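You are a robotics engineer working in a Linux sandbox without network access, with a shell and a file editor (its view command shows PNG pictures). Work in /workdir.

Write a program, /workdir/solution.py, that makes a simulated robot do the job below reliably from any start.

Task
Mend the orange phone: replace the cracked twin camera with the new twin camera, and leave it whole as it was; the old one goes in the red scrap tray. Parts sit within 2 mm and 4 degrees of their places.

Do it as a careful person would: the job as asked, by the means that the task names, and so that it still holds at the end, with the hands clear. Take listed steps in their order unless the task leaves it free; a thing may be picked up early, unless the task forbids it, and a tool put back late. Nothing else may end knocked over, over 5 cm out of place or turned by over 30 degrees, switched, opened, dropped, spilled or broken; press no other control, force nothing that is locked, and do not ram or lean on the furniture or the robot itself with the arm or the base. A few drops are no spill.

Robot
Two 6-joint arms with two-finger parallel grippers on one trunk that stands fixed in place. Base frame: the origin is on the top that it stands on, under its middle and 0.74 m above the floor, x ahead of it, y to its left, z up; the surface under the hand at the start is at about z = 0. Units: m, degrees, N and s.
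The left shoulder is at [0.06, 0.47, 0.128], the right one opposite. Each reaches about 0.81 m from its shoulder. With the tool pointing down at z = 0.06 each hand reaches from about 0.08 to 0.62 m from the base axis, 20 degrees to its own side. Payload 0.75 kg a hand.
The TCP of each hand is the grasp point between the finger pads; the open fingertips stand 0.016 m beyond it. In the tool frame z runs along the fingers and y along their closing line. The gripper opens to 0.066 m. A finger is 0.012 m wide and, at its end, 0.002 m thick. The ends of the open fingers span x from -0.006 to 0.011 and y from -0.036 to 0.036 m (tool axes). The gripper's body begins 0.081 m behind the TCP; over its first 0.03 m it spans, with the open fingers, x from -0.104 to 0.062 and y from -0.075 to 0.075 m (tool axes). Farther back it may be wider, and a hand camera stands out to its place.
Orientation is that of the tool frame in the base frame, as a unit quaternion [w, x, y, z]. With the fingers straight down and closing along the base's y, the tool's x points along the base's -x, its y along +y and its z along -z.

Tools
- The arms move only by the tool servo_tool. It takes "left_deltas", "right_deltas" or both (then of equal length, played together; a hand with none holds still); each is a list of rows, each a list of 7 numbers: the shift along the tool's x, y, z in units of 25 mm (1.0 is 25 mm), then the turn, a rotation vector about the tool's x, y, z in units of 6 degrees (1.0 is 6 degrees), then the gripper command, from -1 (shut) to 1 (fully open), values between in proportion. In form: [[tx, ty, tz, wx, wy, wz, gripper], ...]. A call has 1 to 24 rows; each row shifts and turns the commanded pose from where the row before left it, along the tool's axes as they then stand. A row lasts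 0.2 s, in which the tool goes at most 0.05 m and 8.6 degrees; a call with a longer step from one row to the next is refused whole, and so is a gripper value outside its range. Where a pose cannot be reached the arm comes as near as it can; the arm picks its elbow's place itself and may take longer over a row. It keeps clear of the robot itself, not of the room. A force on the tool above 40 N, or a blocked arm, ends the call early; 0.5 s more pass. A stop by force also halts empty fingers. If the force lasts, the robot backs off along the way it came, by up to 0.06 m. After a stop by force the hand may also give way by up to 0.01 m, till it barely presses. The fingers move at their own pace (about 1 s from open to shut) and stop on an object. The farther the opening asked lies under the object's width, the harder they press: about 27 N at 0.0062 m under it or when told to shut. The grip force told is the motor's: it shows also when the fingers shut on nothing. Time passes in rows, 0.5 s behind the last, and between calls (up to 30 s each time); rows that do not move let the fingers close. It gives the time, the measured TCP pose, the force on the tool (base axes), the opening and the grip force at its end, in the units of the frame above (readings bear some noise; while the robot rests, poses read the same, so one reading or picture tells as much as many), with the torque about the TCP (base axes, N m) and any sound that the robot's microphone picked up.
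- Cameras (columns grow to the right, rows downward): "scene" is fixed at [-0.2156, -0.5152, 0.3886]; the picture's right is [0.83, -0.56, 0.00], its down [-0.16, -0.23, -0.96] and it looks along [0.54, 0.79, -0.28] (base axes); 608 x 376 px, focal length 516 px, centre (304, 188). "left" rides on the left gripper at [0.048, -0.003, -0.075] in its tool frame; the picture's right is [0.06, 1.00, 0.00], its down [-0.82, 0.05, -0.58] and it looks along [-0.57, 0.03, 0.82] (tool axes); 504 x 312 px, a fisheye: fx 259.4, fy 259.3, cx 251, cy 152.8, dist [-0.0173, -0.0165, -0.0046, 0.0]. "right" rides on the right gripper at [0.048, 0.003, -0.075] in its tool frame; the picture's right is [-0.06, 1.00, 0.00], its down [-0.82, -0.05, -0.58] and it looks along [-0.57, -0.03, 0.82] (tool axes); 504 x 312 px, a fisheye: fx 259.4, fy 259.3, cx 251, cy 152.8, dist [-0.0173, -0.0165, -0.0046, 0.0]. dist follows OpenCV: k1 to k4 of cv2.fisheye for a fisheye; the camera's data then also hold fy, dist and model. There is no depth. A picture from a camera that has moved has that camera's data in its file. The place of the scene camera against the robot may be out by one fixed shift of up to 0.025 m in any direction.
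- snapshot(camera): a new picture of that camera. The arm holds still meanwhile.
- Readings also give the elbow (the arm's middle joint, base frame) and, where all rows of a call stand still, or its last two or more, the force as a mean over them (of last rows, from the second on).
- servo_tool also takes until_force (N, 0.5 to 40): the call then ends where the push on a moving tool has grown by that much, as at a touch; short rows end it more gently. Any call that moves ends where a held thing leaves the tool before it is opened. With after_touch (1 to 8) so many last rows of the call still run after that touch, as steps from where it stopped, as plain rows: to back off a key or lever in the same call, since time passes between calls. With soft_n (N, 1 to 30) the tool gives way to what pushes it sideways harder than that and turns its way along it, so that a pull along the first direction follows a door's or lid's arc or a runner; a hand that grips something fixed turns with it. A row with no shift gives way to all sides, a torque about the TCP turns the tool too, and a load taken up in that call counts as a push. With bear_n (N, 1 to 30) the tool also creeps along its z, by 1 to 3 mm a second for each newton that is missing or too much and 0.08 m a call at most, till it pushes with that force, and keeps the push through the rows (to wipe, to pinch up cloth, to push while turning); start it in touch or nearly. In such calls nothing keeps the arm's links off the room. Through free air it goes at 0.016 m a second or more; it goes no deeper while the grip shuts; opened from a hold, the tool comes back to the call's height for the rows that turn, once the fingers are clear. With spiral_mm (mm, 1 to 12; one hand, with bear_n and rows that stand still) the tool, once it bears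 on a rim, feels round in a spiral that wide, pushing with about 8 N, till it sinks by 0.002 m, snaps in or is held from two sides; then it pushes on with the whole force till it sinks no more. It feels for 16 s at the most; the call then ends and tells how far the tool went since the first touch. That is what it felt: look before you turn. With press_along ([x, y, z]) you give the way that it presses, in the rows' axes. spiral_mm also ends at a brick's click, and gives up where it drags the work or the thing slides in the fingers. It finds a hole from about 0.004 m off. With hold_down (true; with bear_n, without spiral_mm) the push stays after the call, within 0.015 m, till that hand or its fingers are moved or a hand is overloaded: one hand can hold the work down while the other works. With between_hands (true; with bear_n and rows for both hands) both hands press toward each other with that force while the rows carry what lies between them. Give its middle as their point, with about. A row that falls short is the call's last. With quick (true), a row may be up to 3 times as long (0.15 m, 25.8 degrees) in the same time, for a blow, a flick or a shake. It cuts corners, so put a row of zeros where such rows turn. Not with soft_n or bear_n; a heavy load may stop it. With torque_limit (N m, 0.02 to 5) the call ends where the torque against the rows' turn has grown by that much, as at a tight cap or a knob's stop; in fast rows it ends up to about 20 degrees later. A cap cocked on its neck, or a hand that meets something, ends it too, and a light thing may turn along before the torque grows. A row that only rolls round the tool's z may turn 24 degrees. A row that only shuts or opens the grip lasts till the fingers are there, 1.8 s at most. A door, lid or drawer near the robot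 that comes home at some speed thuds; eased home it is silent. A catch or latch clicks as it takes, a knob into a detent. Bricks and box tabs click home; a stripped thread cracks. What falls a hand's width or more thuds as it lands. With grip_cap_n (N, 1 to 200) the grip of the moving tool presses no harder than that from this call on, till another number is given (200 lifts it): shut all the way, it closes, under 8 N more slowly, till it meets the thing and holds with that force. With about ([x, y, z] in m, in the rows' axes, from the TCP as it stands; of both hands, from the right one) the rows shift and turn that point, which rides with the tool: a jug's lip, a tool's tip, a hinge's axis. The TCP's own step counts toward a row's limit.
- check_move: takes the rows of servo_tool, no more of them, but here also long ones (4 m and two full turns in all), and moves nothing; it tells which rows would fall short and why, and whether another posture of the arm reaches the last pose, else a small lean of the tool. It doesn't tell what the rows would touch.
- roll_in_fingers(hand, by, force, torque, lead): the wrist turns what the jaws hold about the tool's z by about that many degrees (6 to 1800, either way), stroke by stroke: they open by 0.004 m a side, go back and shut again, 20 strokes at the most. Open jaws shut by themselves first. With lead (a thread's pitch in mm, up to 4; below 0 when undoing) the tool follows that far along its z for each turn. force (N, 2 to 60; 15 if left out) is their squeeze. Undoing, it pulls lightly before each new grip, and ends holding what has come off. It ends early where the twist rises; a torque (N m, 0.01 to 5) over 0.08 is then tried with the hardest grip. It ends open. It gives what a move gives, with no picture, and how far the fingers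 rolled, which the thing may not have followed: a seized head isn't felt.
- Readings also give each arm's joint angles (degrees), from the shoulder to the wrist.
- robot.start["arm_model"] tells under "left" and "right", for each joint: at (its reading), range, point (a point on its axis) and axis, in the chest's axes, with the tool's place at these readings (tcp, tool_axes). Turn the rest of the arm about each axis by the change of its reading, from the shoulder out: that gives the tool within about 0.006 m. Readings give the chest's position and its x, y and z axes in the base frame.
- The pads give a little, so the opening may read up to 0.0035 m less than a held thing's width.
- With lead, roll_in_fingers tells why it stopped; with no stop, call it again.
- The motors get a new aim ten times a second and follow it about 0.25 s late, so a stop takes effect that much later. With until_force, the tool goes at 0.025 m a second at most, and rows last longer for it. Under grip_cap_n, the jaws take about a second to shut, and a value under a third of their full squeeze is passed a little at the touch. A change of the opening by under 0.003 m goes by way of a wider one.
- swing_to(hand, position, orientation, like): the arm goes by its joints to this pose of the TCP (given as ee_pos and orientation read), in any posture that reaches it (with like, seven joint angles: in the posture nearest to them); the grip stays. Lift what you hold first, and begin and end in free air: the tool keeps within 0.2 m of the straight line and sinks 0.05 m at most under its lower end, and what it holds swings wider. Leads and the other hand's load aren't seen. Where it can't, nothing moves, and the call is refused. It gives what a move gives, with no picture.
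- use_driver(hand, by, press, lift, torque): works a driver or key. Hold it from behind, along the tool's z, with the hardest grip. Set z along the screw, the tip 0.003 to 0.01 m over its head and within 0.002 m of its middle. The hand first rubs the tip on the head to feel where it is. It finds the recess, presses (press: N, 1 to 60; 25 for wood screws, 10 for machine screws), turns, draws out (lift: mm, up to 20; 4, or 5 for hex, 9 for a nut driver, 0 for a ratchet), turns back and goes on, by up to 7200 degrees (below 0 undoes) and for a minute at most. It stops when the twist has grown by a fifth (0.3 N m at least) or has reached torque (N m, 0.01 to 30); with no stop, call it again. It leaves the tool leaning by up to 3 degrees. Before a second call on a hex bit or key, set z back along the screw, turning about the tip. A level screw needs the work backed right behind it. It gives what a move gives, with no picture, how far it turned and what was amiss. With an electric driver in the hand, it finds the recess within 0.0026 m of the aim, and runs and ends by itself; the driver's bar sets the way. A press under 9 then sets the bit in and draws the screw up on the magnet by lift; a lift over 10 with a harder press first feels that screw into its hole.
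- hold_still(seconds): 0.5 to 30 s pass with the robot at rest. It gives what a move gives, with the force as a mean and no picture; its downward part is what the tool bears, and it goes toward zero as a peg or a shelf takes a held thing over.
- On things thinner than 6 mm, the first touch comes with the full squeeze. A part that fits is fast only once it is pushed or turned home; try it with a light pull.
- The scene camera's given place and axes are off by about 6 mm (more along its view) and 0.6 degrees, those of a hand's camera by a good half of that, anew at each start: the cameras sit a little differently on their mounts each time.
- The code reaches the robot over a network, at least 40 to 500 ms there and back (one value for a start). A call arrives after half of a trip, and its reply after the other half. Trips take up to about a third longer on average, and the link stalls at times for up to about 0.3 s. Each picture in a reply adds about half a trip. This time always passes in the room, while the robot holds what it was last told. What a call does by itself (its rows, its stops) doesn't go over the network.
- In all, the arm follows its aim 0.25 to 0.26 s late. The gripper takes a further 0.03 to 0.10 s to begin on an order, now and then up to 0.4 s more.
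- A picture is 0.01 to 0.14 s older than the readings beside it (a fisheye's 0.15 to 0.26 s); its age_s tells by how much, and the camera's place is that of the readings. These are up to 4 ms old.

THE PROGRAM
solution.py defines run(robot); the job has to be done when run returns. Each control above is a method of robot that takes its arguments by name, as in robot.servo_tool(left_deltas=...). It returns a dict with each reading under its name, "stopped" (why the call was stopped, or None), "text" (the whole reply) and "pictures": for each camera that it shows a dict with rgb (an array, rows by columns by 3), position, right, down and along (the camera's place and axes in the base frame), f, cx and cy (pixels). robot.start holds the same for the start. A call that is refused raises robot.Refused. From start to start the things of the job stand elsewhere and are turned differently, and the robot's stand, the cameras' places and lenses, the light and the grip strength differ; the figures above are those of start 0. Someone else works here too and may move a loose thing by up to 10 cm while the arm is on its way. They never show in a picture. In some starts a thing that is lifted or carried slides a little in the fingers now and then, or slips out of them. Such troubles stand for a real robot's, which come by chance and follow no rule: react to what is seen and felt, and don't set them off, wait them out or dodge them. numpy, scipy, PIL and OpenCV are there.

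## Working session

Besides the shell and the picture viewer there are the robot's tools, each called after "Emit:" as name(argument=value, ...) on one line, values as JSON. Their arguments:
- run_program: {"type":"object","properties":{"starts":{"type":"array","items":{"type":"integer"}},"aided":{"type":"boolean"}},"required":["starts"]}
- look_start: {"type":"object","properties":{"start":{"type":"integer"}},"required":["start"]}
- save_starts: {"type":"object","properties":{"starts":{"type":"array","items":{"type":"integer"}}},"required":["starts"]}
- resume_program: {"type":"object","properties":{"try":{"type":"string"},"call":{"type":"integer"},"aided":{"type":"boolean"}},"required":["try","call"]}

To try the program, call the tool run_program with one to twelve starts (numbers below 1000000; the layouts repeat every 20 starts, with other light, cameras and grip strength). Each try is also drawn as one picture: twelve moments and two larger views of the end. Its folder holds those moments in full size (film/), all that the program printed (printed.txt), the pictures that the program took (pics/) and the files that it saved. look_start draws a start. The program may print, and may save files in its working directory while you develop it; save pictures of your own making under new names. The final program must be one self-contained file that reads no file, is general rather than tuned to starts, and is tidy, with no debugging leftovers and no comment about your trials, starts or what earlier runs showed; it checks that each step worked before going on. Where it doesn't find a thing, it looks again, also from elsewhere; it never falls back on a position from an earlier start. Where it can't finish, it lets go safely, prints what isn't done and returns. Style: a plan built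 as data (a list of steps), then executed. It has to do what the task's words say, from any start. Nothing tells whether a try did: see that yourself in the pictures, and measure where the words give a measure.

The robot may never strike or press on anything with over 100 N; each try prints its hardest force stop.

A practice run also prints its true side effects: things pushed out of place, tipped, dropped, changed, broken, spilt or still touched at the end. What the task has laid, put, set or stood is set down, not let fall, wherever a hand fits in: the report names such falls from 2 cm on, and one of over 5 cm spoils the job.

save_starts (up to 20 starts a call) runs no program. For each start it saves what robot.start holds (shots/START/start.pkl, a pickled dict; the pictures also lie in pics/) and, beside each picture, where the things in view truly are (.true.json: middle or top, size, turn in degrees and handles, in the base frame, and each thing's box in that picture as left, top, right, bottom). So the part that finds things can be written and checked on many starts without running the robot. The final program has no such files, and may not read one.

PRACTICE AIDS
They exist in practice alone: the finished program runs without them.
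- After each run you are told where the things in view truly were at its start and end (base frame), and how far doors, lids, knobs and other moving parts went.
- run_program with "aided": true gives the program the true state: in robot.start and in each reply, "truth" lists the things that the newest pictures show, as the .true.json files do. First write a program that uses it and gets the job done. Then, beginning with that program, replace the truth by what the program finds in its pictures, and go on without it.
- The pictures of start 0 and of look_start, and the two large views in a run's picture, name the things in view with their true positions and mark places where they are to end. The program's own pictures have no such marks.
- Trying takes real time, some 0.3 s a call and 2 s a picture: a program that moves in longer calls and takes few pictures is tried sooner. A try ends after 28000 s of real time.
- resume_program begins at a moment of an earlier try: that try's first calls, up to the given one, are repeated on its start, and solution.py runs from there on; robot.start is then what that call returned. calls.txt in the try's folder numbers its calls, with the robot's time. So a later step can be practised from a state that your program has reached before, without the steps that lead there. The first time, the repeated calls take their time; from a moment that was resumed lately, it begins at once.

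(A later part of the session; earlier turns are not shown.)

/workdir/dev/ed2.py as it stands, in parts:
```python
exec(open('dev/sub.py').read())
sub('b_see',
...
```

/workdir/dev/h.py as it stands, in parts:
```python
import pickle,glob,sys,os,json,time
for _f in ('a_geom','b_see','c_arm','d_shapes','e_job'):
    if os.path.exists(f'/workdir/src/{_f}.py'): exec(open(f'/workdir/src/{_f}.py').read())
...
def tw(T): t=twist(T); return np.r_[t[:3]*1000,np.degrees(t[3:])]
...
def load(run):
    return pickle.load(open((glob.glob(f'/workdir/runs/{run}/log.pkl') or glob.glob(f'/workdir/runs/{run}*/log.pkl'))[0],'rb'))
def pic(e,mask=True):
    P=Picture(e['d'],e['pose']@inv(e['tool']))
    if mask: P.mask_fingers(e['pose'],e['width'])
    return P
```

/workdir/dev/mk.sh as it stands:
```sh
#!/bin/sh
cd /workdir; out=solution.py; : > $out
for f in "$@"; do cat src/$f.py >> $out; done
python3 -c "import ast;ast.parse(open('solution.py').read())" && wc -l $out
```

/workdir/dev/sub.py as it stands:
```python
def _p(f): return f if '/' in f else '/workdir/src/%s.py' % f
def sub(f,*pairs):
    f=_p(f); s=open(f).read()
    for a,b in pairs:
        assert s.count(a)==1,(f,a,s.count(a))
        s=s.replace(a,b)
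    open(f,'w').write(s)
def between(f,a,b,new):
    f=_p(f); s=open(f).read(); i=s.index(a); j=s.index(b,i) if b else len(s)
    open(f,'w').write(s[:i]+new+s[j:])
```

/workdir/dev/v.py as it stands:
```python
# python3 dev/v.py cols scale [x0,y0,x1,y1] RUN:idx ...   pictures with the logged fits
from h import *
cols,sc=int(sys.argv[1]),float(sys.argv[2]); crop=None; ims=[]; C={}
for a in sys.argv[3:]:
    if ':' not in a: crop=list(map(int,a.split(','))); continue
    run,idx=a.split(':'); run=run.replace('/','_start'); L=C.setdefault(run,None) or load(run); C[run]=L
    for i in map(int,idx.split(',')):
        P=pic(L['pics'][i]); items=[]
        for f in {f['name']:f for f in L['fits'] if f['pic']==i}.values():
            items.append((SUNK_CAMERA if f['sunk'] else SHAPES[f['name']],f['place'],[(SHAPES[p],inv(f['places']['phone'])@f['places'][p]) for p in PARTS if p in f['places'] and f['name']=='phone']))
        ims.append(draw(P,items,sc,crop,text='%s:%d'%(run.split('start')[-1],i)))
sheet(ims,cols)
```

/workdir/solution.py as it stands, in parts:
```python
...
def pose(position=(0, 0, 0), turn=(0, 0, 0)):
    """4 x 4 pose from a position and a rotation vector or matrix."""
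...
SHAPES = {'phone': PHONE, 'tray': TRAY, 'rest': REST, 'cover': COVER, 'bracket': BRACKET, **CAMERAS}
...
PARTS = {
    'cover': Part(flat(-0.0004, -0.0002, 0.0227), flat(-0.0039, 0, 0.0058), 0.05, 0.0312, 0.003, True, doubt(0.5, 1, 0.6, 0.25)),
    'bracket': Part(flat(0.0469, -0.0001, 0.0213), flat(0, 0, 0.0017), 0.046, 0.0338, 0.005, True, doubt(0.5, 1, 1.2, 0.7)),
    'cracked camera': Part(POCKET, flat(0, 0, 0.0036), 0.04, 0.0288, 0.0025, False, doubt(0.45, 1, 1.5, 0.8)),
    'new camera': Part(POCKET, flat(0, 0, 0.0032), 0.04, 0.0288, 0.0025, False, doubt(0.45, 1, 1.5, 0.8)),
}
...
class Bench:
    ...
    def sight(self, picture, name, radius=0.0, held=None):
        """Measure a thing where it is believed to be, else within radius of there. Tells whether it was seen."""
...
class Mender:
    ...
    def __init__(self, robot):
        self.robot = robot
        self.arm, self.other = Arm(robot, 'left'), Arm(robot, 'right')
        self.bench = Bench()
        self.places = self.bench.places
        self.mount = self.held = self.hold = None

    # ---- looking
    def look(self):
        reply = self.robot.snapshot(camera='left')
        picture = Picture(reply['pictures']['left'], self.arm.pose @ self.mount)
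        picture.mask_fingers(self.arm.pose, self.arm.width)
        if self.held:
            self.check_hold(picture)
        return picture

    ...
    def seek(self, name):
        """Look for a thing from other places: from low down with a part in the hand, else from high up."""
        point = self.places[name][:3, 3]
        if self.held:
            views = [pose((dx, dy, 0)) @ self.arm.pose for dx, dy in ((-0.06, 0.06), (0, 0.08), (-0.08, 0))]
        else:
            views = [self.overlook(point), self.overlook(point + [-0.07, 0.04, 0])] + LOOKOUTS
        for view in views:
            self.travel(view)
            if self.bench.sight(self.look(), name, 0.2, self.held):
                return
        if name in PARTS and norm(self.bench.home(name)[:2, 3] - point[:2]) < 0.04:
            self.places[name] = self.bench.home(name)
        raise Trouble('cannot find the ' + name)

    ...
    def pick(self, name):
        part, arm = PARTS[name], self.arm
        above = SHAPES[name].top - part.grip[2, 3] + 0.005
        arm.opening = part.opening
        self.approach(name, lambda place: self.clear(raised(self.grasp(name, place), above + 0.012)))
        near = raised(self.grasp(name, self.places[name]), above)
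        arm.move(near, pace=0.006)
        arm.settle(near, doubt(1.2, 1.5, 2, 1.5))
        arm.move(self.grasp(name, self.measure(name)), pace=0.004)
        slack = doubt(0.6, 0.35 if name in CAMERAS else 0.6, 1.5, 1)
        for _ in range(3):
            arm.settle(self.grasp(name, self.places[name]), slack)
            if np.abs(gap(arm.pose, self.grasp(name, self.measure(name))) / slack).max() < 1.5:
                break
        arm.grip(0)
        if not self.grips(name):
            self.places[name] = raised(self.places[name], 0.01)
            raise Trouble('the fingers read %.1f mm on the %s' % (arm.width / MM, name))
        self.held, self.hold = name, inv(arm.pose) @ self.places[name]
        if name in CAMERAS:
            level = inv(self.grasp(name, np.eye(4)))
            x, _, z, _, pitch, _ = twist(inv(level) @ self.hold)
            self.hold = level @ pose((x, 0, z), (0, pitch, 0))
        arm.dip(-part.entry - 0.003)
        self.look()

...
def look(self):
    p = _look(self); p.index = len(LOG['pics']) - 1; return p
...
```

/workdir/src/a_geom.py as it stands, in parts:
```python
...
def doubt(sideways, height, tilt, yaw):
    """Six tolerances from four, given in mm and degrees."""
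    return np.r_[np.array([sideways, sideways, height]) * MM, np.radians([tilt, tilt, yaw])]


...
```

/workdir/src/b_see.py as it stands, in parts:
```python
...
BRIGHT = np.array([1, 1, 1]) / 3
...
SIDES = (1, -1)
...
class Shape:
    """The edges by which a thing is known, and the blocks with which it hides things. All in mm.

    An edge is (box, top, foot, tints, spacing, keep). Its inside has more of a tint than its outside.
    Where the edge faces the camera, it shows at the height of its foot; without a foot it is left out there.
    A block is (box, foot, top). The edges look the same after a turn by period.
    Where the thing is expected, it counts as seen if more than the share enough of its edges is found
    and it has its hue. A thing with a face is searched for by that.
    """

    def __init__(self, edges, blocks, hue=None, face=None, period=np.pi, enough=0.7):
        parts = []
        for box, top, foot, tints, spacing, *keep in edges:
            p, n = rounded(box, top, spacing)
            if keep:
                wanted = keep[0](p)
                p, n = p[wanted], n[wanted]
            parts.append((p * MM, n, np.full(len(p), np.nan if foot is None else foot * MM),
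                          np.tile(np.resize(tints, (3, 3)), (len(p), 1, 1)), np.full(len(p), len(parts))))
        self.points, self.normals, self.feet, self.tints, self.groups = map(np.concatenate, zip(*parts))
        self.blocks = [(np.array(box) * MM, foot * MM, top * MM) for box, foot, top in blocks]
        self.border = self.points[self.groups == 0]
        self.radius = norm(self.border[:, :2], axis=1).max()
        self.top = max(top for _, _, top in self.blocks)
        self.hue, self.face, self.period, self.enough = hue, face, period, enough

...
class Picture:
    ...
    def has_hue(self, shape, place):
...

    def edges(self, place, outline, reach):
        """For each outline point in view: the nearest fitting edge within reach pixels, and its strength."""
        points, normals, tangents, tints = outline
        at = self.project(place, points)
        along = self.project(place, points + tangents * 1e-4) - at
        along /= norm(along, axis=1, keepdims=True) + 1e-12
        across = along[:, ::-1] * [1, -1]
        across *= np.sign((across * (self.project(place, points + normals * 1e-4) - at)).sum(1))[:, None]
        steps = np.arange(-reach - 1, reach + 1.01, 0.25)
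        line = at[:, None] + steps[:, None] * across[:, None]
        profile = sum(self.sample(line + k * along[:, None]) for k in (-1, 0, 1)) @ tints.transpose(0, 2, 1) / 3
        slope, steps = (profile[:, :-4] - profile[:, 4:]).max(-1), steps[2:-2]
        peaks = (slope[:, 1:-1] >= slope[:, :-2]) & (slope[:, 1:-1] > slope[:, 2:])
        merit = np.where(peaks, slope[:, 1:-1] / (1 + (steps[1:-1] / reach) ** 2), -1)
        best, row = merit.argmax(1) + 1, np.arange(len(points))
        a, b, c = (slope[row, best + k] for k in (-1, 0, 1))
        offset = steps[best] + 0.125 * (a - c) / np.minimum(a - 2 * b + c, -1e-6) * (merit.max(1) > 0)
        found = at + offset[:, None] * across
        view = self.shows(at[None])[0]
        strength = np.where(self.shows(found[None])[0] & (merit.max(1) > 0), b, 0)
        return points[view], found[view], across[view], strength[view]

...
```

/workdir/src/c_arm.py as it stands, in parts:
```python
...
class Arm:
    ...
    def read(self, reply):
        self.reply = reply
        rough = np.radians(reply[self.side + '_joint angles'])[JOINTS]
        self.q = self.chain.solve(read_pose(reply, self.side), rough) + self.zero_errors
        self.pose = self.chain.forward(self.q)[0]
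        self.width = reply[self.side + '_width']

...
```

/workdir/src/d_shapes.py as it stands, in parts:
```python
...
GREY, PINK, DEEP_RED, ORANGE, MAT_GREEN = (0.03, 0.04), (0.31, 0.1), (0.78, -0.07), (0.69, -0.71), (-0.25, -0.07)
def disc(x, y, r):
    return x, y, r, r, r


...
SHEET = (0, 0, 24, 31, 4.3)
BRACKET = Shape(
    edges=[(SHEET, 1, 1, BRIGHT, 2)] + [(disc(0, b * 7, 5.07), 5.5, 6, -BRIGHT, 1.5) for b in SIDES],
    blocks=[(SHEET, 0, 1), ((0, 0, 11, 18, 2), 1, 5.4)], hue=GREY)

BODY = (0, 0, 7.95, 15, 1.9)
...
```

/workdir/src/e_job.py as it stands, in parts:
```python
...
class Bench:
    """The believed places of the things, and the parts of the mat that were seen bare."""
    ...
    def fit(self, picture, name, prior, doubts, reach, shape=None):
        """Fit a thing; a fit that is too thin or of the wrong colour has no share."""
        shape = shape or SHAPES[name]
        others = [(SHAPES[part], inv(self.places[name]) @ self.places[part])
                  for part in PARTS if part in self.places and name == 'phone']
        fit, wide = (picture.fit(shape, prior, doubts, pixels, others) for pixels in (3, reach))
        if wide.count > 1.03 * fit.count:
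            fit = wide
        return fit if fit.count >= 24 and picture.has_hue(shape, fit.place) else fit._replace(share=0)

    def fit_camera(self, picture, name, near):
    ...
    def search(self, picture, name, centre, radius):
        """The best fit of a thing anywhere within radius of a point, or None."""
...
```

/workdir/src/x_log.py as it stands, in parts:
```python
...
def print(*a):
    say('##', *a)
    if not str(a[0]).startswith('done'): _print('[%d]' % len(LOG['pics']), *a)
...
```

```bash
cd /workdir; cp -r src old/src4; python3 - <<'EOF'
exec(open('dev/sub.py').read())
sub('b_see',
("""    Where the thing is expected, it counts as seen if more than the share enough of its edges is found
    and it has its hue. A thing with a face is searched for by that.
""","""    A thing counts as seen if it has its hue and more than the share enough of its edges is found; the same
    goes for its marks, a shape of the edges that tell it from others. A thing with a face is searched for by that.
"""),
("def __init__(self, edges, blocks, hue=None, face=None, period=np.pi, enough=0.7):","def __init__(self, edges, blocks, hue=None, face=None, marks=None, period=np.pi, enough=0.7):"),
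("self.hue, self.face, self.period, self.enough = hue, face, period, enough","self.hue, self.face, self.marks, self.period, self.enough = hue, face, marks, period, enough"),
("""    def edges(self, place, outline, reach):
""","""    def has_marks(self, shape, place):
        marks = shape.marks
        return marks is None or self.fit(marks, place, doubt(0.05, 0.05, 0.05, 0.05), 2).share > marks.enough

    def edges(self, place, outline, reach):
"""))
sub('d_shapes',
("""BRACKET = Shape(
    edges=[(SHEET, 1, 1, BRIGHT, 2)] + [(disc(0, b * 7, 5.07), 5.5, 6, -BRIGHT, 1.5) for b in SIDES],
    blocks=[(SHEET, 0, 1), ((0, 0, 11, 18, 2), 1, 5.4)], hue=GREY)
""","""HOLES = [(disc(0, b * 7, 5.07), 5.5, 6, -BRIGHT, 1.5) for b in SIDES]
BRACKET_BLOCKS = [(SHEET, 0, 1), ((0, 0, 11, 18, 2), 1, 5.4)]
BRACKET = Shape([(SHEET, 1, 1, BRIGHT, 2)] + HOLES, BRACKET_BLOCKS, GREY, marks=Shape(HOLES, BRACKET_BLOCKS, enough=0.47))
"""))
sub('e_job',
('''a fit that is too thin or of the wrong colour has no share."""''','''a fit that is too thin, of the wrong colour or without its marks has no share."""'''),
("""        return fit if fit.count >= 24 and picture.has_hue(shape, fit.place) else fit._replace(share=0)
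""","""        sound = fit.count >= 24 and picture.has_hue(shape, fit.place) and picture.has_marks(shape, fit.place)
        return fit if sound else fit._replace(share=0)
"""))
EOF
cd dev; cat > groups2.py <<'EOF'
from h import *
rows=[r for r in pickle.load(open('/tmp/rows.pkl','rb')) if r[6]<0.8]
out=[]
for run in sorted({r[0] for r in rows}):
    L=load(run)
    for f in L['fits']:
        if f['name']=='bracket' and f['share']>.55 and any(r[0]==run and r[1]==f['pic'] for r in rows):
            P=pic(L['pics'][f['pic']]); out.append((round(P.fit(BRACKET.marks,f['place'],doubt(.05,.05,.05,.05),2).share,2),run[:3]+'/'+run.split('start')[1],f['pic']))
print([o for o in sorted(out) if o[0]>.28])
L=load('024_start58'); 
for i in (47,48,50,52):
    P=pic(L['pics'][i]); b=Bench(); b.places=dict(L['pics'][i]['places']); f=b.search(P,'bracket',b.places['bracket'][:3,3],0.2); print(i,f and (f.share,tw(f.place)))
EOF
python3 groups2.py; python3 v.py 2 1.5 024/59:42,43,44,45
```

```text
[(np.float64(0.3), '024/58', 54), (np.float64(0.3), '024/58', 56), (np.float64(0.3), '024/58', 56), (np.float64(0.3), '024/58', 65), (np.float64(0.3), '024/58', 65), (np.float64(0.32), '024/59', 43), (np.float64(0.52), '012/9', 63), (np.float64(0.55), '012/9', 56), (np.float64(0.57), '012/9', 54), (np.float64(0.6), '012/9', 58), (np.float64(0.62), '012/9', 65), (np.float64(0.62), '017/21', 37), (np.float64(0.68), '012/9', 37), (np.float64(0.68), '012/9', 39), (np.float64(0.7), '012/9', 67), (np.float64(0.7), '023/54', 24), (np.float64(0.72), '024/60', 52), (np.float64(0.75), '012/9', 41), (np.float64(0.75), '017/28', 37), (np.float64(0.75), '018/46', 41), (np.float64(0.78), '017/24', 16), (np.float64(1.0), '024/56', 48)]
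47 None
48 None
50 None
52 None
```

View /workdir/dev/a.png

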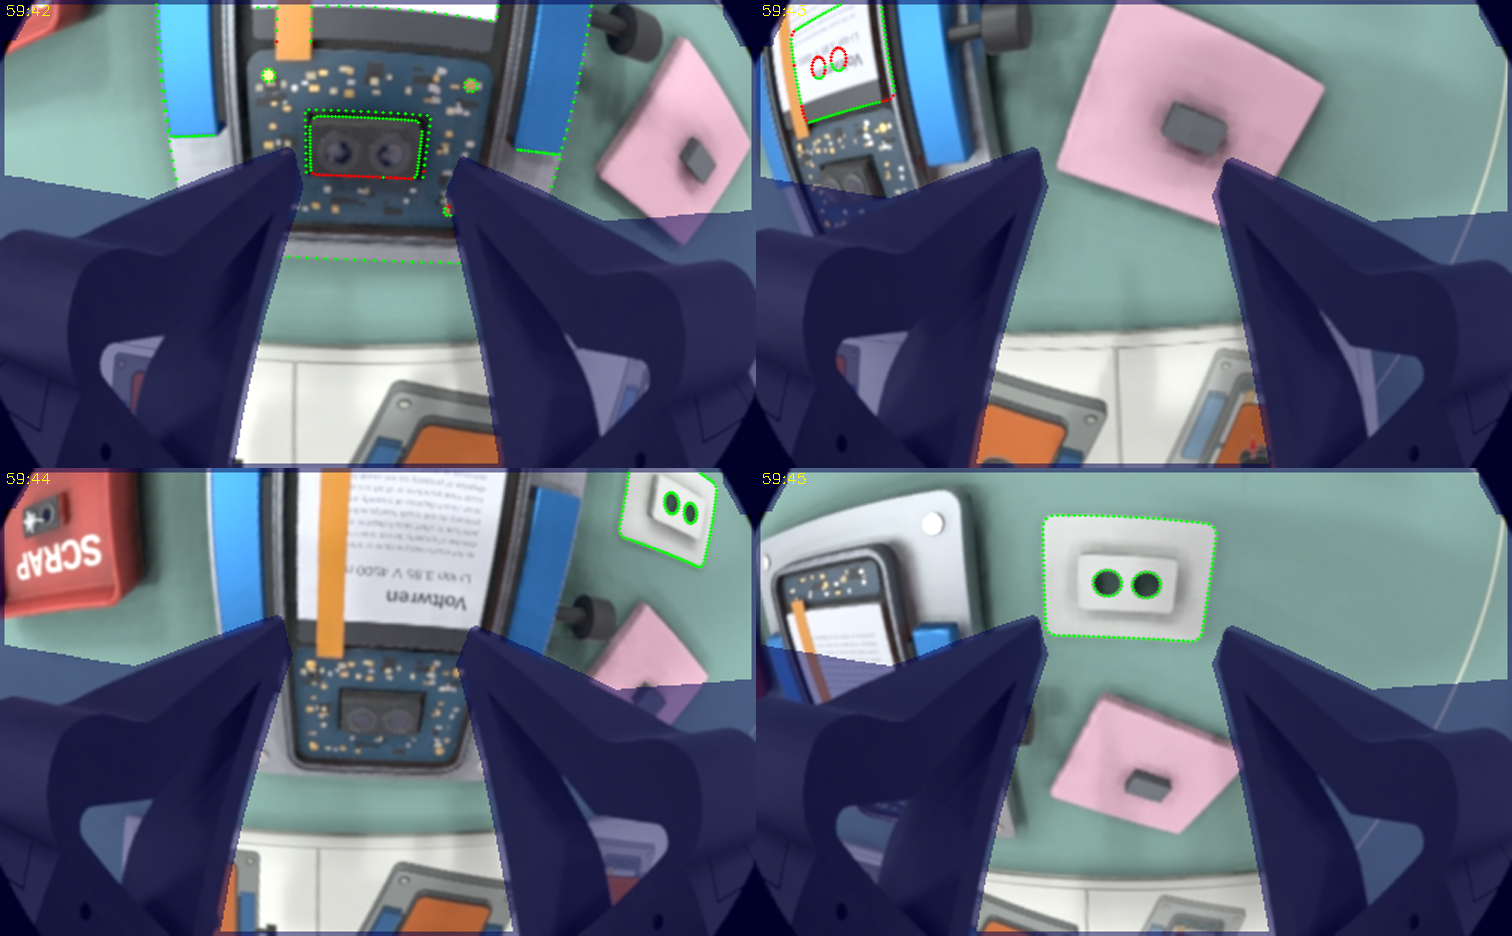

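```bash
cd /workdir/dev; cat > camshare.py <<'EOF'
from h import *
import collections
D=collections.defaultdict(list)
for d in sorted(glob.glob('/workdir/runs/02[134]_start*')):
    L=pickle.load(open(d+'/log.pkl','rb'))
    best={}
    for f in L['fits']:
        if 'camera' in f['name'] and f['pic']>=0:
            k=(f['pic'],f['name']); 
            if k not in best or f['share']>best[k]['share']: best[k]=f
    for (i,n),f in best.items():
        e=L['pics'][i]; D[(n,'held' if e['held']==n else 'sunk' if f['sunk'] else 'free',e['tag'].split('.')[0]+'.'+'.'.join(e['tag'].split('.')[1:3]))].append((round(float(f['share']),2),d[-11:-8]+'/'+d[-2:],i))
for k,v in sorted(D.items()): print(k,len(v),'med %.2f'%np.median([x[0] for x in v]),sorted(v)[:3])
EOF
python3 camshare.py; cd ..; dev/mk.sh a_geom b_see c_arm d_shapes e_job x_log x_test
```

```text
('cracked camera', 'free', 'scrap.locate') 12 med 0.74 [(0.61, '023/55', 30), (0.63, '024/60', 35), (0.68, '023/54', 31)]
('cracked camera', 'free', 'scrap.pick.approach') 3 med 0.73 [(0.0, '021/42', 22), (0.73, '021/42', 23), (0.79, '021/42', 24)]
('cracked camera', 'free', 'scrap.pick.measure') 4 med 0.77 [(0.73, '021/42', 27), (0.77, '021/42', 25), (0.77, '021/42', 26)]
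('cracked camera', 'held', 'scrap.approach.approach') 21 med 0.98 [(0.77, '024/57', 31), (0.81, '024/57', 30), (0.91, '023/54', 30)]
('cracked camera', 'held', 'scrap.pick') 13 med 0.59 [(0.46, '024/57', 29), (0.55, '023/50', 28), (0.55, '023/54', 29)]
('cracked camera', 'sunk', 'scrap.pick.approach') 12 med 0.75 [(0.61, '024/60', 27), (0.69, '023/53', 26), (0.69, '024/57', 26)]
('cracked camera', 'sunk', 'scrap.pick.measure') 25 med 0.67 [(0.65, '021/42', 20), (0.65, '023/52', 28), (0.65, '024/56', 28)]
('new camera', 'free', 'seat.pick.approach') 16 med 0.99 [(0.0, '024/57', 33), (0.0, '024/60', 36), (0.89, '021/42', 38)]
('new camera', 'free', 'seat.pick.measure') 31 med 1.00 [(0.76, '021/42', 41), (0.76, '021/42', 42), (0.8, '021/42', 39)]
('new camera', 'held', 'seat.approach.approach') 12 med 0.79 [(0.48, '021/42', 44), (0.62, '024/59', 38), (0.74, '024/60', 42)]
('new camera', 'held', 'seat.line_up.measure') 26 med 0.64 [(0.42, '021/42', 45), (0.42, '021/42', 46), (0.52, '023/52', 38)]
('new camera', 'held', 'seat.pick') 13 med 1.00 [(0.0, '021/42', 43), (0.98, '021/42', 36), (0.98, '024/56', 38)]
('new camera', 'held', 'seat.press_home.measure') 12 med 0.50 [(0.0, '021/42', 47), (0.0, '023/51', 38), (0.48, '023/50', 39)]
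('new camera', 'sunk', 'seat.measure') 12 med 0.73 [(0.64, '023/52', 40), (0.67, '023/55', 41), (0.68, '023/51', 39)]
1296 solution.py
```

Emit:
run_program(starts=[58], aided=true)

```text
start 58: the program ran to its end; ended at 259 s after 204 calls; force stops 0; side effects: none; picture: runs/025_start58/film.png
truly, at the start (base frame, m): new twin camera middle [0.323, 0.323, 0.019], turned -112.0 degrees; orange phone cover middle [0.35, 0.2, 0.031], turned -90.0 degrees; cracked twin camera middle [0.397, 0.2, 0.022], turned -90.0 degrees; scrap top [0.31, 0.045, 0.004], turned -90.0 degrees; slim battery middle [0.27, -0.547, 0.018], turned -90.0 degrees; keypad phone leaflet middle [0.609, -0.42, 0.133], turned -90.0 degrees; rear parts board middle [0.35, -0.605, 0.008], turned -90.0 degrees; logic board middle [0.395, -0.282, 0.017], turned -90.0 degrees; camera rest middle [0.323, 0.323, 0.008], turned -112.0 degrees; small display middle [0.27, -0.282, 0.017], turned -90.0 degrees; front parts board middle [0.35, -0.235, 0.008], turned -90.0 degrees; front shell middle [0.395, -0.188, 0.019], turned -90.0 degrees; rubber keypad middle [0.27, -0.188, 0.017], turned -90.0 degrees; camera leaflet middle [0.597, 0.118, 0.133], turned -82.0 degrees; red scrap tray middle [0.31, 0.045, 0.011], turned -90.0 degrees
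truly, at the end (base frame, m): new twin camera middle [0.397, 0.2, 0.022], turned -90.0 degrees; camera bracket middle [0.397, 0.2, 0.024], turned -90.0 degrees; orange phone cover middle [0.35, 0.2, 0.031], turned -90.0 degrees; cracked twin camera middle [0.307, 0.074, 0.008], turned -90.0 degrees; scrap top [0.31, 0.045, 0.004], turned -90.0 degrees; camera rest middle [0.323, 0.323, 0.008], turned -112.0 degrees; red scrap tray middle [0.31, 0.045, 0.011], turned -90.0 degrees; small display middle [0.27, -0.282, 0.017], turned -90.0 degrees; logic board middle [0.395, -0.282, 0.017], turned -90.0 degrees; slim battery middle [0.27, -0.547, 0.018], turned -90.0 degrees; front parts board middle [0.35, -0.235, 0.008], turned -90.0 degrees; keypad phone leaflet middle [0.609, -0.42, 0.133], turned -90.0 degrees; rubber keypad middle [0.27, -0.188, 0.017], turned -90.0 degrees; rear parts board middle [0.35, -0.605, 0.008], turned -90.0 degrees; front shell middle [0.395, -0.188, 0.019], turned -90.0 degrees; camera leaflet middle [0.597, 0.118, 0.133], turned -82.0 degrees
test {'lay_aside cover': 0.9526744492662513, 'seat cover': 0.998794409700488, 'tray': 1, 'rest': 1, 'bracket': 1}
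[12] take the cover off: TEST drop of the cover at [160.47 197.87  57.55] None
TEST false belief tray [ 9.38 94.54  0.  ]
[27] put the cracked camera in the scrap tray: cannot find the tray
TEST false belief rest [35.26 88.21  0.  ]
TEST false belief bracket [ 75.86 -57.18   0.  ]
[59] put the cover back: TEST drop of the cover at [352.4  205.16  57.13] None
pics 69 calls 130 time 259.4
```

```bash
cd /workdir; grep -n "" runs/025_start58/trace.txt | sed -n '/^[0-9]*:22 /,/^[0-9]*:38 /p' | cut -d: -f2- | cut -c1-170 | grep -v "settle"; cd dev; python3 v.py 3 1 025/58:23,24,25,26,27,28,29,30,31
```

```text
22 scrap.pick t=87 tips [403.71 206.94  27.53] w 28.8 Fz -6.0
    truth cracked twin camera [398, 199, 27] -90.0 1
    fit cracked camera 0.62/35 [ 0.15  0.    1.01 -0.01  0.01  0.03] home [ 1.19 -0.89  6.63 -0.42 -0.55 -0.11]
23 scrap.approach.approach t=91 tips [328.58 146.65  39.15] w 28.8 Fz -4.0
    truth cracked twin camera [322, 140, 39] -90.0 0
    fit cracked camera 0.95/54 [ 0.02  0.01 -0.43 -0.03  0.01  0.05] 
    fit tray 0.00/3 [-3.13  1.6   0.45  0.   -0.05 -0.08] 
    search tray None
24 scrap.approach.approach.seek t=93 tips [269.14 205.27  40.81] w 28.8 Fz -2.4
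    truth cracked twin camera [264, 200, 40] -90.0 0
    fit cracked camera 0.93/54 [ 0.05  0.01 -0.21 -0.02  0.01  0.05] 
    fit tray 0.00/3 [ 4.59  0.    2.34  0.2  -0.12 -1.28] 
    search tray None
25 scrap.approach.approach.seek t=96 tips [328.32 226.32  40.52] w 28.8 Fz -1.4
    truth cracked twin camera [323, 220, 40] -90.0 0
    fit cracked camera 0.93/53 [-0.03  0.    0.11 -0.02 -0.01  0.04] 
    fit tray 0.00/3 [ 0.86  0.18 -0.06  0.    0.03  0.39] 
    search tray None
26 scrap.approach.approach.seek t=98 tips [248.87 147.91  39.79] w 28.8 Fz -2.5
    truth cracked twin camera [243, 143, 39] -90.0 1
    fit cracked camera 1.00/57 [ 0.    0.01 -0.02 -0.03  0.    0.05] 
    fit tray 0.00/1 [ 1.33  0.16  0.78  0.06 -0.04 -0.29] 
    search tray None
## put the cracked camera in the scrap tray: cannot find the tray
27 scrap.pick.approach.approach t=113 tips [171.62 118.83  51.98] w 39.6 Fz -1.3
    truth cracked twin camera [165, 116, 4] -90.0 0
    fit cracked camera 0.88/0 face [172.13 118.76   0.1    0.01  -0.17   0.77]
28 scrap.pick.measure t=116 tips [172.09 118.55  11.81] w 39.6 Fz 5.1
    fit cracked camera 0.85/0 face [172.11 119.45   0.1    0.01  -0.18   1.1 ]
29 scrap.pick.measure t=122 tips [171.79 119.75   3.4 ] w 39.6 Fz -1.9
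    fit cracked camera 0.77/0 face [172.29 119.15   0.03  -0.05  -0.08   1.14]
30 scrap.pick t=126 tips [172.9  116.48  10.19] w 28.6 Fz -3.7
    truth cracked twin camera [166, 113, 10] -90.0 1
    fit cracked camera 0.98/56 [-0.13 -0.    0.69 -0.01 -0.03  0.01] 
31 scrap.approach.approach t=130 tips [327.07 144.37  39.76] w 28.6 Fz -2.1
    truth cracked twin camera [320, 138, 41] -91.0 0
    fit cracked camera 1.00/56 [-0.26  0.    0.57  0.01 -0.04 -0.02] 
    fit tray 0.00/3 [-0.78 -0.44  0.19 -0.01 -0.    0.89] 
    search tray ('1.00/37', array([ 317.99,   49.72,    0.03,    0.24,   -0.09, -178.85]))
32 scrap.approach.approach t=133 tips [318.38  50.56  37.55] w 28.6 Fz -1.4
    truth cracked twin camera [309, 45, 38] -90.0 1
    fit cracked camera 1.00/56 [-0.02  0.   -0.   -0.01 -0.    0.03] 
    fit tray 1.00/56 [-0.05  0.78  0.66 -0.07  0.16 -0.05] 
33 scrap.locate t=142 tips [318.25  49.2   51.51] w 39.8 Fz -8.0
    truth cracked twin camera [309, 44, 8] -90.0 0
    fit cracked camera 0.76/0 face [317.82  50.     4.87   0.02  -0.12   1.04]
## done: put the cracked camera in the scrap tray
34 seat.pick.approach.approach t=146 tips [361.5  419.86  53.55] w 39.8 Fz -0.8
    fit rest 0.00/0 [ 0.  0.  0.  0.  0. -0.] 
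    search rest ('1.00/77', array([326.04, 328.39,  -1.36,  -0.14,  -0.35, 158.93]))
35 seat.pick.approach.approach t=148 tips [326.54 327.64  53.88] w 39.8 Fz -1.9
    fit rest 1.00/98 [-0.34  0.94 -0.34  0.02  0.19  0.12] 
    fit new camera 0.97/85 [-0.    0.1   0.08  0.01 -0.04  0.18] home [-0.    0.1   0.08  0.01 -0.04  0.18]
36 seat.pick.measure t=150 tips [326.39 328.24  27.01] w 39.8 Fz 6.4
    fit rest 0.98/88 [-0.13  0.25 -0.15  0.04  0.17 -0.14] 
    fit new camera 1.00/88 [-0.04  0.09  0.13  0.03 -0.09 -0.05] home [-0.04  0.09  0.13  0.03 -0.09 -0.05]
37 seat.pick.measure t=154 tips [325.47 329.26  18.16] w 39.8 Fz -2.9
    fit rest 0.98/84 [ 0.15 -0.06 -0.05  0.13  0.13  0.04] 
    fit new camera 1.00/88 [-0.06  0.08  0.17  0.03 -0.1   0.14] home [-0.06  0.08  0.17  0.03 -0.1   0.14]
38 seat.pick t=157 tips [326.01 327.87  23.08] w 28.8 Fz -9.4
```

View /workdir/dev/a.png

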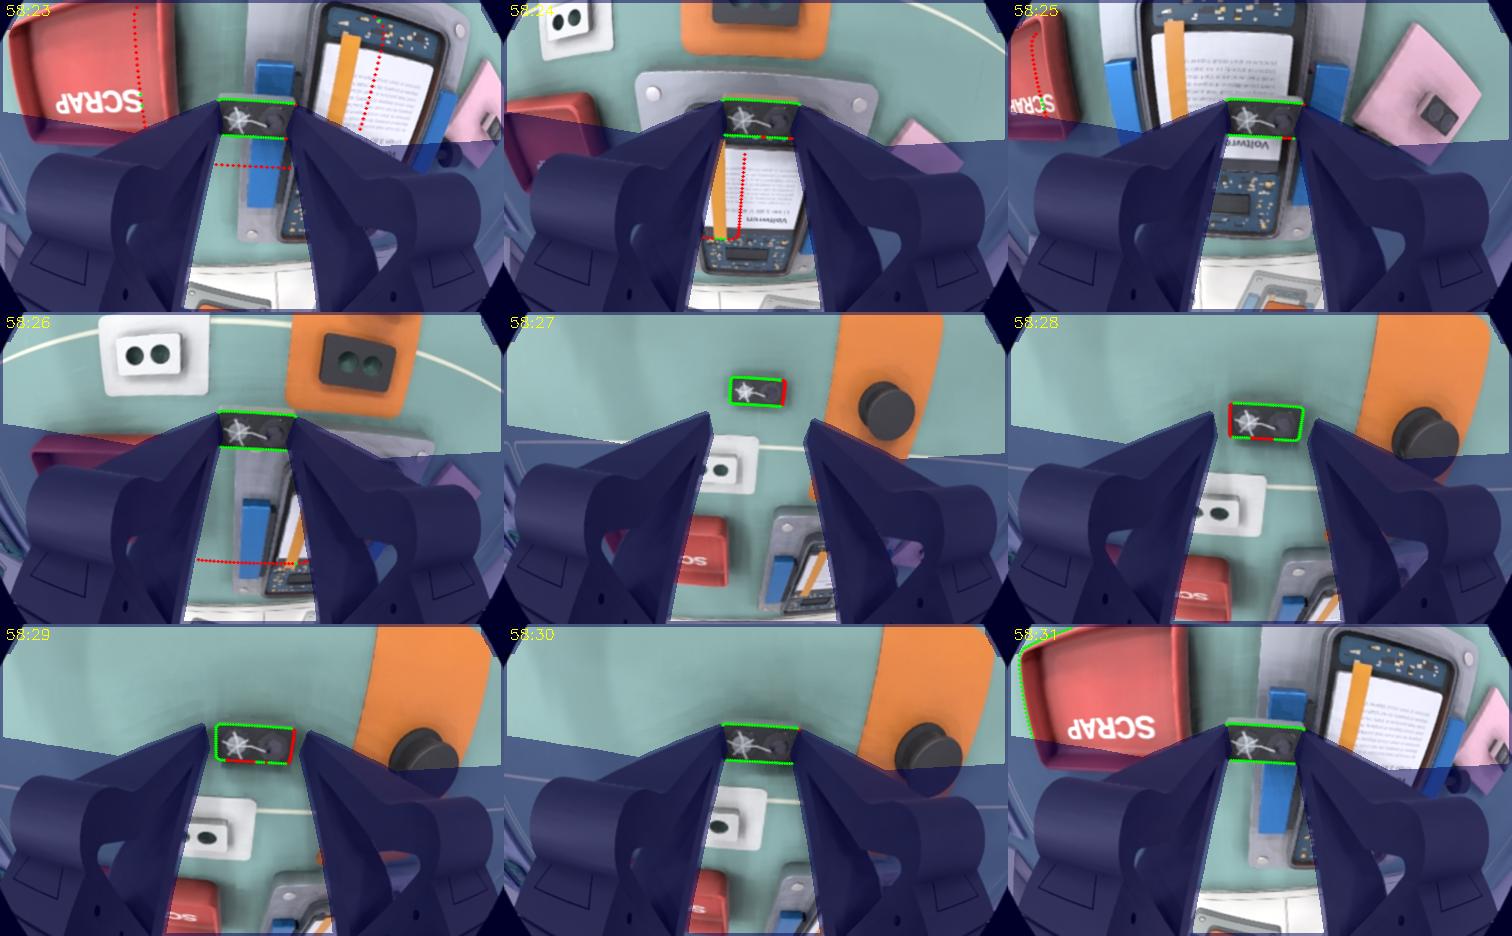

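```bash
cd /workdir; grep -n "truth cracked\|^## \|truth red\|truth scrap" runs/025_start58/trace.txt | tail -12 | cut -c1-150; cat dev/moved.py; cd dev; python3 - <<'EOF'
from h import *
L=load('025_start58')
for i,e in enumerate(L['pics']):
    for t in e['truth']:
        if t['name'].startswith('cracked') and i>31: print(i,e['tag'][:30],t['centre'],end=' | ')
EOF
```

```text
105:    truth cracked twin camera [165, 116, 4] -90.0 0
114:    truth cracked twin camera [166, 113, 10] -90.0 1
117:    truth cracked twin camera [320, 138, 41] -91.0 0
122:    truth cracked twin camera [309, 45, 38] -90.0 1
126:    truth cracked twin camera [309, 44, 8] -90.0 0
128:## done: put the cracked camera in the scrap tray
166:## done: put the new camera in
168:    truth cracked twin camera [307, 74, 8] -90.0 0
208:## done: put the bracket back
220:## put the cover back: TEST drop of the cover at [352.4  205.16  57.13] None
258:## done: put the cover back
259:## done: clear the hand away
exec(open('/workdir/dev/h.py').read())
# things whose true place changed while not in the hand
for run in sys.argv[1:]:
  for d in sorted(glob.glob(f'runs/{run}_*'),key=lambda s:int(s.split('start')[1])):
    try: L=pickle.load(open(d+'/log.pkl','rb'))
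    except Exception as e: continue
    last={}; heldsince={}
    for t in L['start'].get('truth',[]): last[t['name']]=(np.array(t.get('centre',t.get('top'))),t['yaw'],-1)
    out=[]
    for i,e in enumerate(L['pics']):
        if e['held']: heldsince[e['held']]=i
        for t in e['truth']:
            p=np.array(t.get('centre',t.get('top')))
            key={'orange phone cover':'cover','camera bracket':'bracket','new twin camera':'new camera','cracked twin camera':'cracked camera'}.get(t['name'])
            if t['name'] in last:
                q,yaw,j=last[t['name']]
                if norm(p-q)>0.006 and heldsince.get(key,-5)<j: out.append((t['name'],j,i,q*1000,p*1000,yaw,t['yaw']))
            last[t['name']]=(p,t['yaw'],i)
    for o in out: print(d,*o)
32 scrap.approach.approach [0.309, 0.045, 0.038] | 33 scrap.locate [0.309, 0.044, 0.008] | 34 seat.pick.approach.approach [0.309, 0.044, 0.008] | 35 seat.pick.approach.approach [0.309, 0.044, 0.008] | 36 seat.pick.measure [0.309, 0.044, 0.008] | 37 seat.pick.measure [0.309, 0.044, 0.008] | 38 seat.pick [0.309, 0.044, 0.008] | 39 seat.approach.approach [0.309, 0.044, 0.008] | 40 seat.line_up.measure [0.309, 0.044, 0.008] | 41 seat.line_up.measure [0.309, 0.044, 0.008] | 42 seat.press_home.measure [0.309, 0.044, 0.008] | 43 seat.measure [0.309, 0.044, 0.008] | 44 seat.pick.approach.approach [0.307, 0.074, 0.008] | 45 seat.pick.approach.approach.se [0.307, 0.074, 0.008] | 46 seat.pick.approach.approach [0.307, 0.074, 0.008] | 47 seat.pick.measure [0.307, 0.074, 0.008] | 48 seat.pick.measure [0.307, 0.074, 0.008] | 49 seat.pick [0.307, 0.074, 0.008] | 50 seat.approach.approach [0.307, 0.074, 0.008] | 51 seat.line_up.measure [0.307, 0.074, 0.008] | 52 seat.line_up.measure [0.307, 0.074, 0.008] | 53 seat.press_home.measure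 [0.307, 0.074, 0.008] | 54 seat.measure [0.307, 0.074, 0.008] | 55 seat.pick.approach.approach [0.307, 0.074, 0.008] | 56 seat.pick.measure [0.307, 0.074, 0.008] | 59 seat.pick.approach.approach [0.307, 0.074, 0.008] | 60 seat.pick.approach.approach [0.307, 0.074, 0.008] | 61 seat.pick.measure [0.307, 0.074, 0.008] | 62 seat.pick.measure [0.307, 0.074, 0.008] | 63 seat.pick [0.307, 0.074, 0.008] | 64 seat.approach.approach [0.307, 0.074, 0.008] | 65 seat.line_up.measure [0.307, 0.074, 0.008] | 66 seat.line_up.measure [0.307, 0.074, 0.008] | 67 seat.press_home.measure [0.307, 0.074, 0.008] | 68 seat.measure [0.307, 0.074, 0.008] | 
```

```bash
cd /workdir; python3 dev/moved.py 012 013 015 017 018 021 023 024 025 | sed 's/runs\///' | cut -c1-150; sed -n 160,172p runs/025_start58/trace.txt | cut -c1-160; cd dev; python3 v.py 2 1.2 025/58:43,44,45,46
```

```text
013_start16 orange phone cover 45 46 [389. 258.   9.] [417. 229.   9.] -90.0 -88.0
013_start18 camera bracket 30 60 [208. 117.   3.] [126.  90.   3.] -90.0 -96.0
023_start51 orange phone cover 24 25 [350. 256.   9.] [382. 303.   9.] -90.0 -92.0
023_start52 camera bracket 31 41 [98. 62.  3.] [171.  56.   3.] -89.0 -76.0
023_start55 camera bracket 17 18 [390.  97.  28.] [339. 105.  26.] -91.0 -76.0
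025_start58 cracked twin camera 43 44 [309.  44.   8.] [307.  74.   8.] -90.0 -90.0
    truth new twin camera [397, 200, 22] -90.0 0
    fit new camera 0.51/28 [ 0.03  0.    0.28 -0.02  0.    0.04] home [ 0.53 -0.3   0.51  0.22  0.39  0.22]
    fit phone 0.96/168 [-0.13 -0.02  0.59  0.02  0.04  0.06] 
43 seat.measure t=173 tips [403.03 209.24  36.3 ] w 39.9 Fz -8.2
    fit phone 0.99/196 [-0.04 -0.06  0.75  0.1   0.13  0.03] 
    fit new camera 0.67/59 [-0.08 -0.33  0.06 -0.01 -0.01  0.36] home [-0.08 -0.33  0.06 -0.01 -0.01  0.36]
## done: put the new camera in
44 seat.pick.approach.approach t=177 tips [301.57  35.37  49.5 ] w 45.5 Fz -3.0
    truth cracked twin camera [307, 74, 8] -90.0 0
    fit bracket 0.00/27 [-2.75 -2.12  6.31  0.88 -1.7  -4.21] 
    search bracket None
45 seat.pick.approach.approach.seek t=182 tips [298.92  42.15 119.09] w 45.5 Fz -6.2
    fit bracket 0.00/51 [-3.89 -1.4   6.24 -0.6  -1.01 -8.2 ] 
```

View /workdir/dev/a.png

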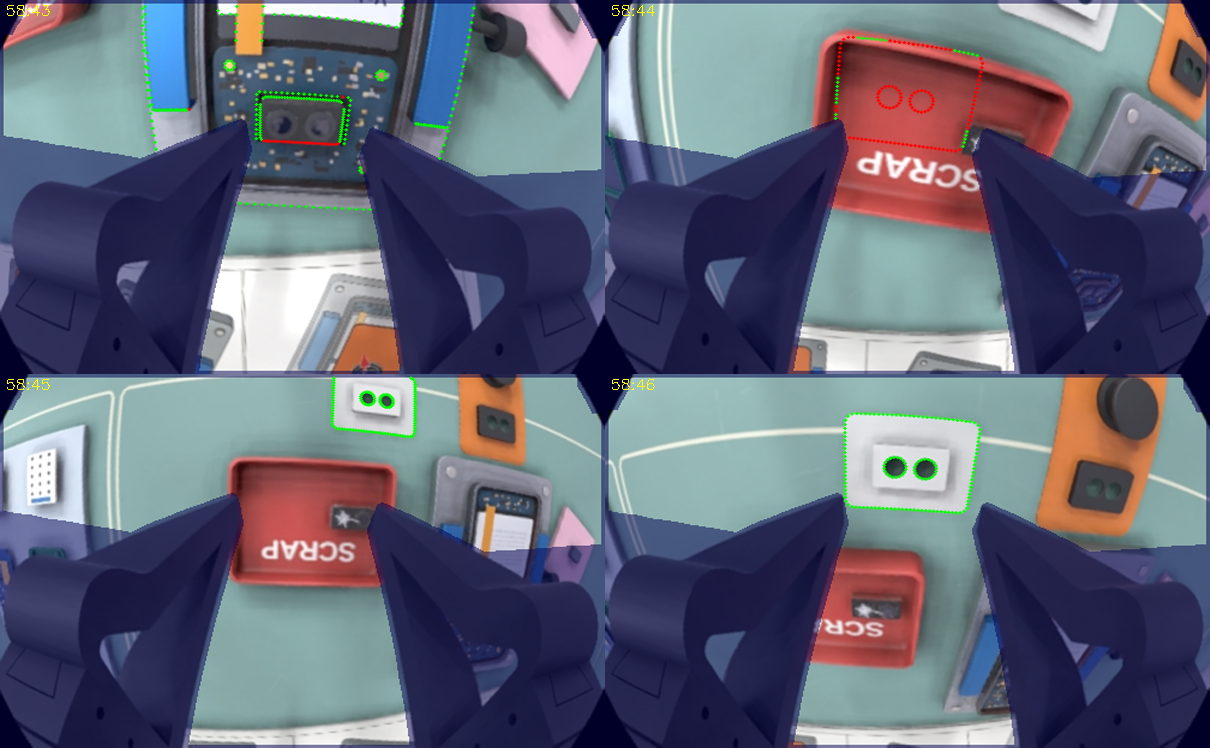

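```bash
cd /workdir; python3 - <<'EOF'
exec(open('dev/sub.py').read())
sub('e_job',
("        self.mount = self.held = self.hold = None\n","        self.mount = self.held = self.hold = self.missing = None\n"),
("""            views = [pose((dx, dy, 0)) @ self.arm.pose for dx, dy in ((-0.06, 0.06), (0, 0.08), (-0.08, 0))]
""","""            self.missing = name
            views = [pose((dx, dy, 0)) @ self.arm.pose for dx, dy in ((-0.06, 0.06), (0, 0.08), (-0.08, 0), (0, -0.06))]
"""),
("""            if self.bench.sight(self.look(), name, 0.2, self.held):
                return
""","""            if self.bench.sight(self.look(), name, 0.2, self.held):
                self.missing = None
                return
"""),
("""        part, arm = PARTS[name], self.arm
        above = SHAPES""","""        if self.missing:    # the part's destination did not show from low down
            self.seek(self.missing)
        part, arm = PARTS[name], self.arm
        above = SHAPES"""))
EOF
dev/mk.sh a_geom b_see c_arm d_shapes e_job; python3 - <<'EOF'
import ast,re,collections
s=open('/workdir/solution.py').read(); t=ast.parse(s)
names=collections.Counter(re.findall(r'[A-Za-z_]\w*',s))
defs=[n.name for n in ast.walk(t) if isinstance(n,(ast.FunctionDef,ast.ClassDef))]+[n.id for n in ast.walk(t) if isinstance(n,ast.Name) and isinstance(n.ctx,ast.Store)]+[n.attr for n in ast.walk(t) if isinstance(n,ast.Attribute) and isinstance(n.ctx,ast.Store)]+[a.asname or a.name for n in ast.walk(t) if isinstance(n,(ast.Import,ast.ImportFrom)) for a in n.names]
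print('once:',sorted({d for d in defs if names[d]<2}))
for f in ast.walk(t):
    if isinstance(f,ast.FunctionDef):
        loads={n.id for n in ast.walk(f) if isinstance(n,ast.Name) and isinstance(n.ctx,ast.Load)}
        un=[n.id for n in ast.walk(f) if isinstance(n,ast.Name) and isinstance(n.ctx,ast.Store) and n.id not in loads and n.id!='_']+[a.arg for a in f.args.args if a.arg not in loads and a.arg not in('self','_')]
        if un: print(f.name,un)
L=s.split('\n'); print('long',[(i+1,len(l)) for i,l in enumerate(L) if len(l)>120])
EOF
```

```text
1165 solution.py
once: ['run', 'tilt_of']
long [(223, 121), (326, 127), (386, 124), (450, 121), (594, 121), (600, 122), (618, 129), (619, 124), (660, 124), (695, 122), (759, 126), (791, 122), (916, 124), (1038, 122), (1090, 125)]
```

```bash
cd /workdir; awk 'length>120 {print NR": "$0}' solution.py
```

```text
223:             for a, b, out, count in ((0, 1, (1, side, 0.3), 30), (2, 3, (0, -side, 0), 14), (3, 4, (0.3, -side, 0), 40)):
326:             moves = np.array([points + d for d in np.eye(3) * 1e-5] + [points + np.cross(d, points) for d in np.eye(3) * 1e-5])
386:     """The camera's pose in the tool frame, put right by how the open fingers show in its picture, and how well they fit."""
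450:     LEAST = np.radians([-170, -21, 10, -170, -100, -170])    # the upper arm may not lean far back, nor the elbow stretch
594:     edges=[(LID, 1.5, 1.5, WARM, 3), ((47.1, 0, 13.3, 20.4, 3.6), 5.6, 1.5, -WARM, 2.5), (KNOB, 17.3, None, -WARM, 2.5)],
600: BRACKET = Shape([(SHEET, 1, 1, BRIGHT, 2)] + HOLES, BRACKET_BLOCKS, GREY, marks=Shape(HOLES, BRACKET_BLOCKS, enough=0.47))
618:     'cover': Part(flat(-0.0004, -0.0002, 0.0227), flat(-0.0039, 0, 0.0058), 0.05, 0.0312, 0.003, True, doubt(0.5, 1, 0.6, 0.25)),
619:     'bracket': Part(flat(0.0469, -0.0001, 0.0213), flat(0, 0, 0.0017), 0.046, 0.0338, 0.005, True, doubt(0.5, 1, 1.2, 0.7)),
660:         return all(SHAPES[other].distance(place, border).min() > 0 for other, place in self.places.items() if other != name)
695:             return fit._replace(place=fit.place if fit.share > 0.65 else place, share=picture.likeness(shape.face, place),
759:         known = np.min([SHAPES[other].distance(place, self.GRID) for other, place in self.places.items() if other != name], 0)
791: LOOKOUTS = [lookout(*spot) for spot in ((0.37, 0.17), (0.26, 0.2), (0.15, 0.17), (0.28, 0.03), (0.33, 0.33), (0.2, 0.08))]
916:                       np.linalg.cholesky(fit.spread + np.diag(doubt(1.2, 1, 0.3, 0.3) ** 2))) for fit, picture, q in phones]
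1038:         spot = flat(x, y, TRAY.top + SUNK_CAMERA.radius * lean, yaw_of(facing(tray, yaw_of(self.places['phone']), np.pi)))
1090:             change = gap(target, raised(self.bench.home(name), part.entry + 0.002)) - gap(arm.pose @ hold, self.places[name])
```

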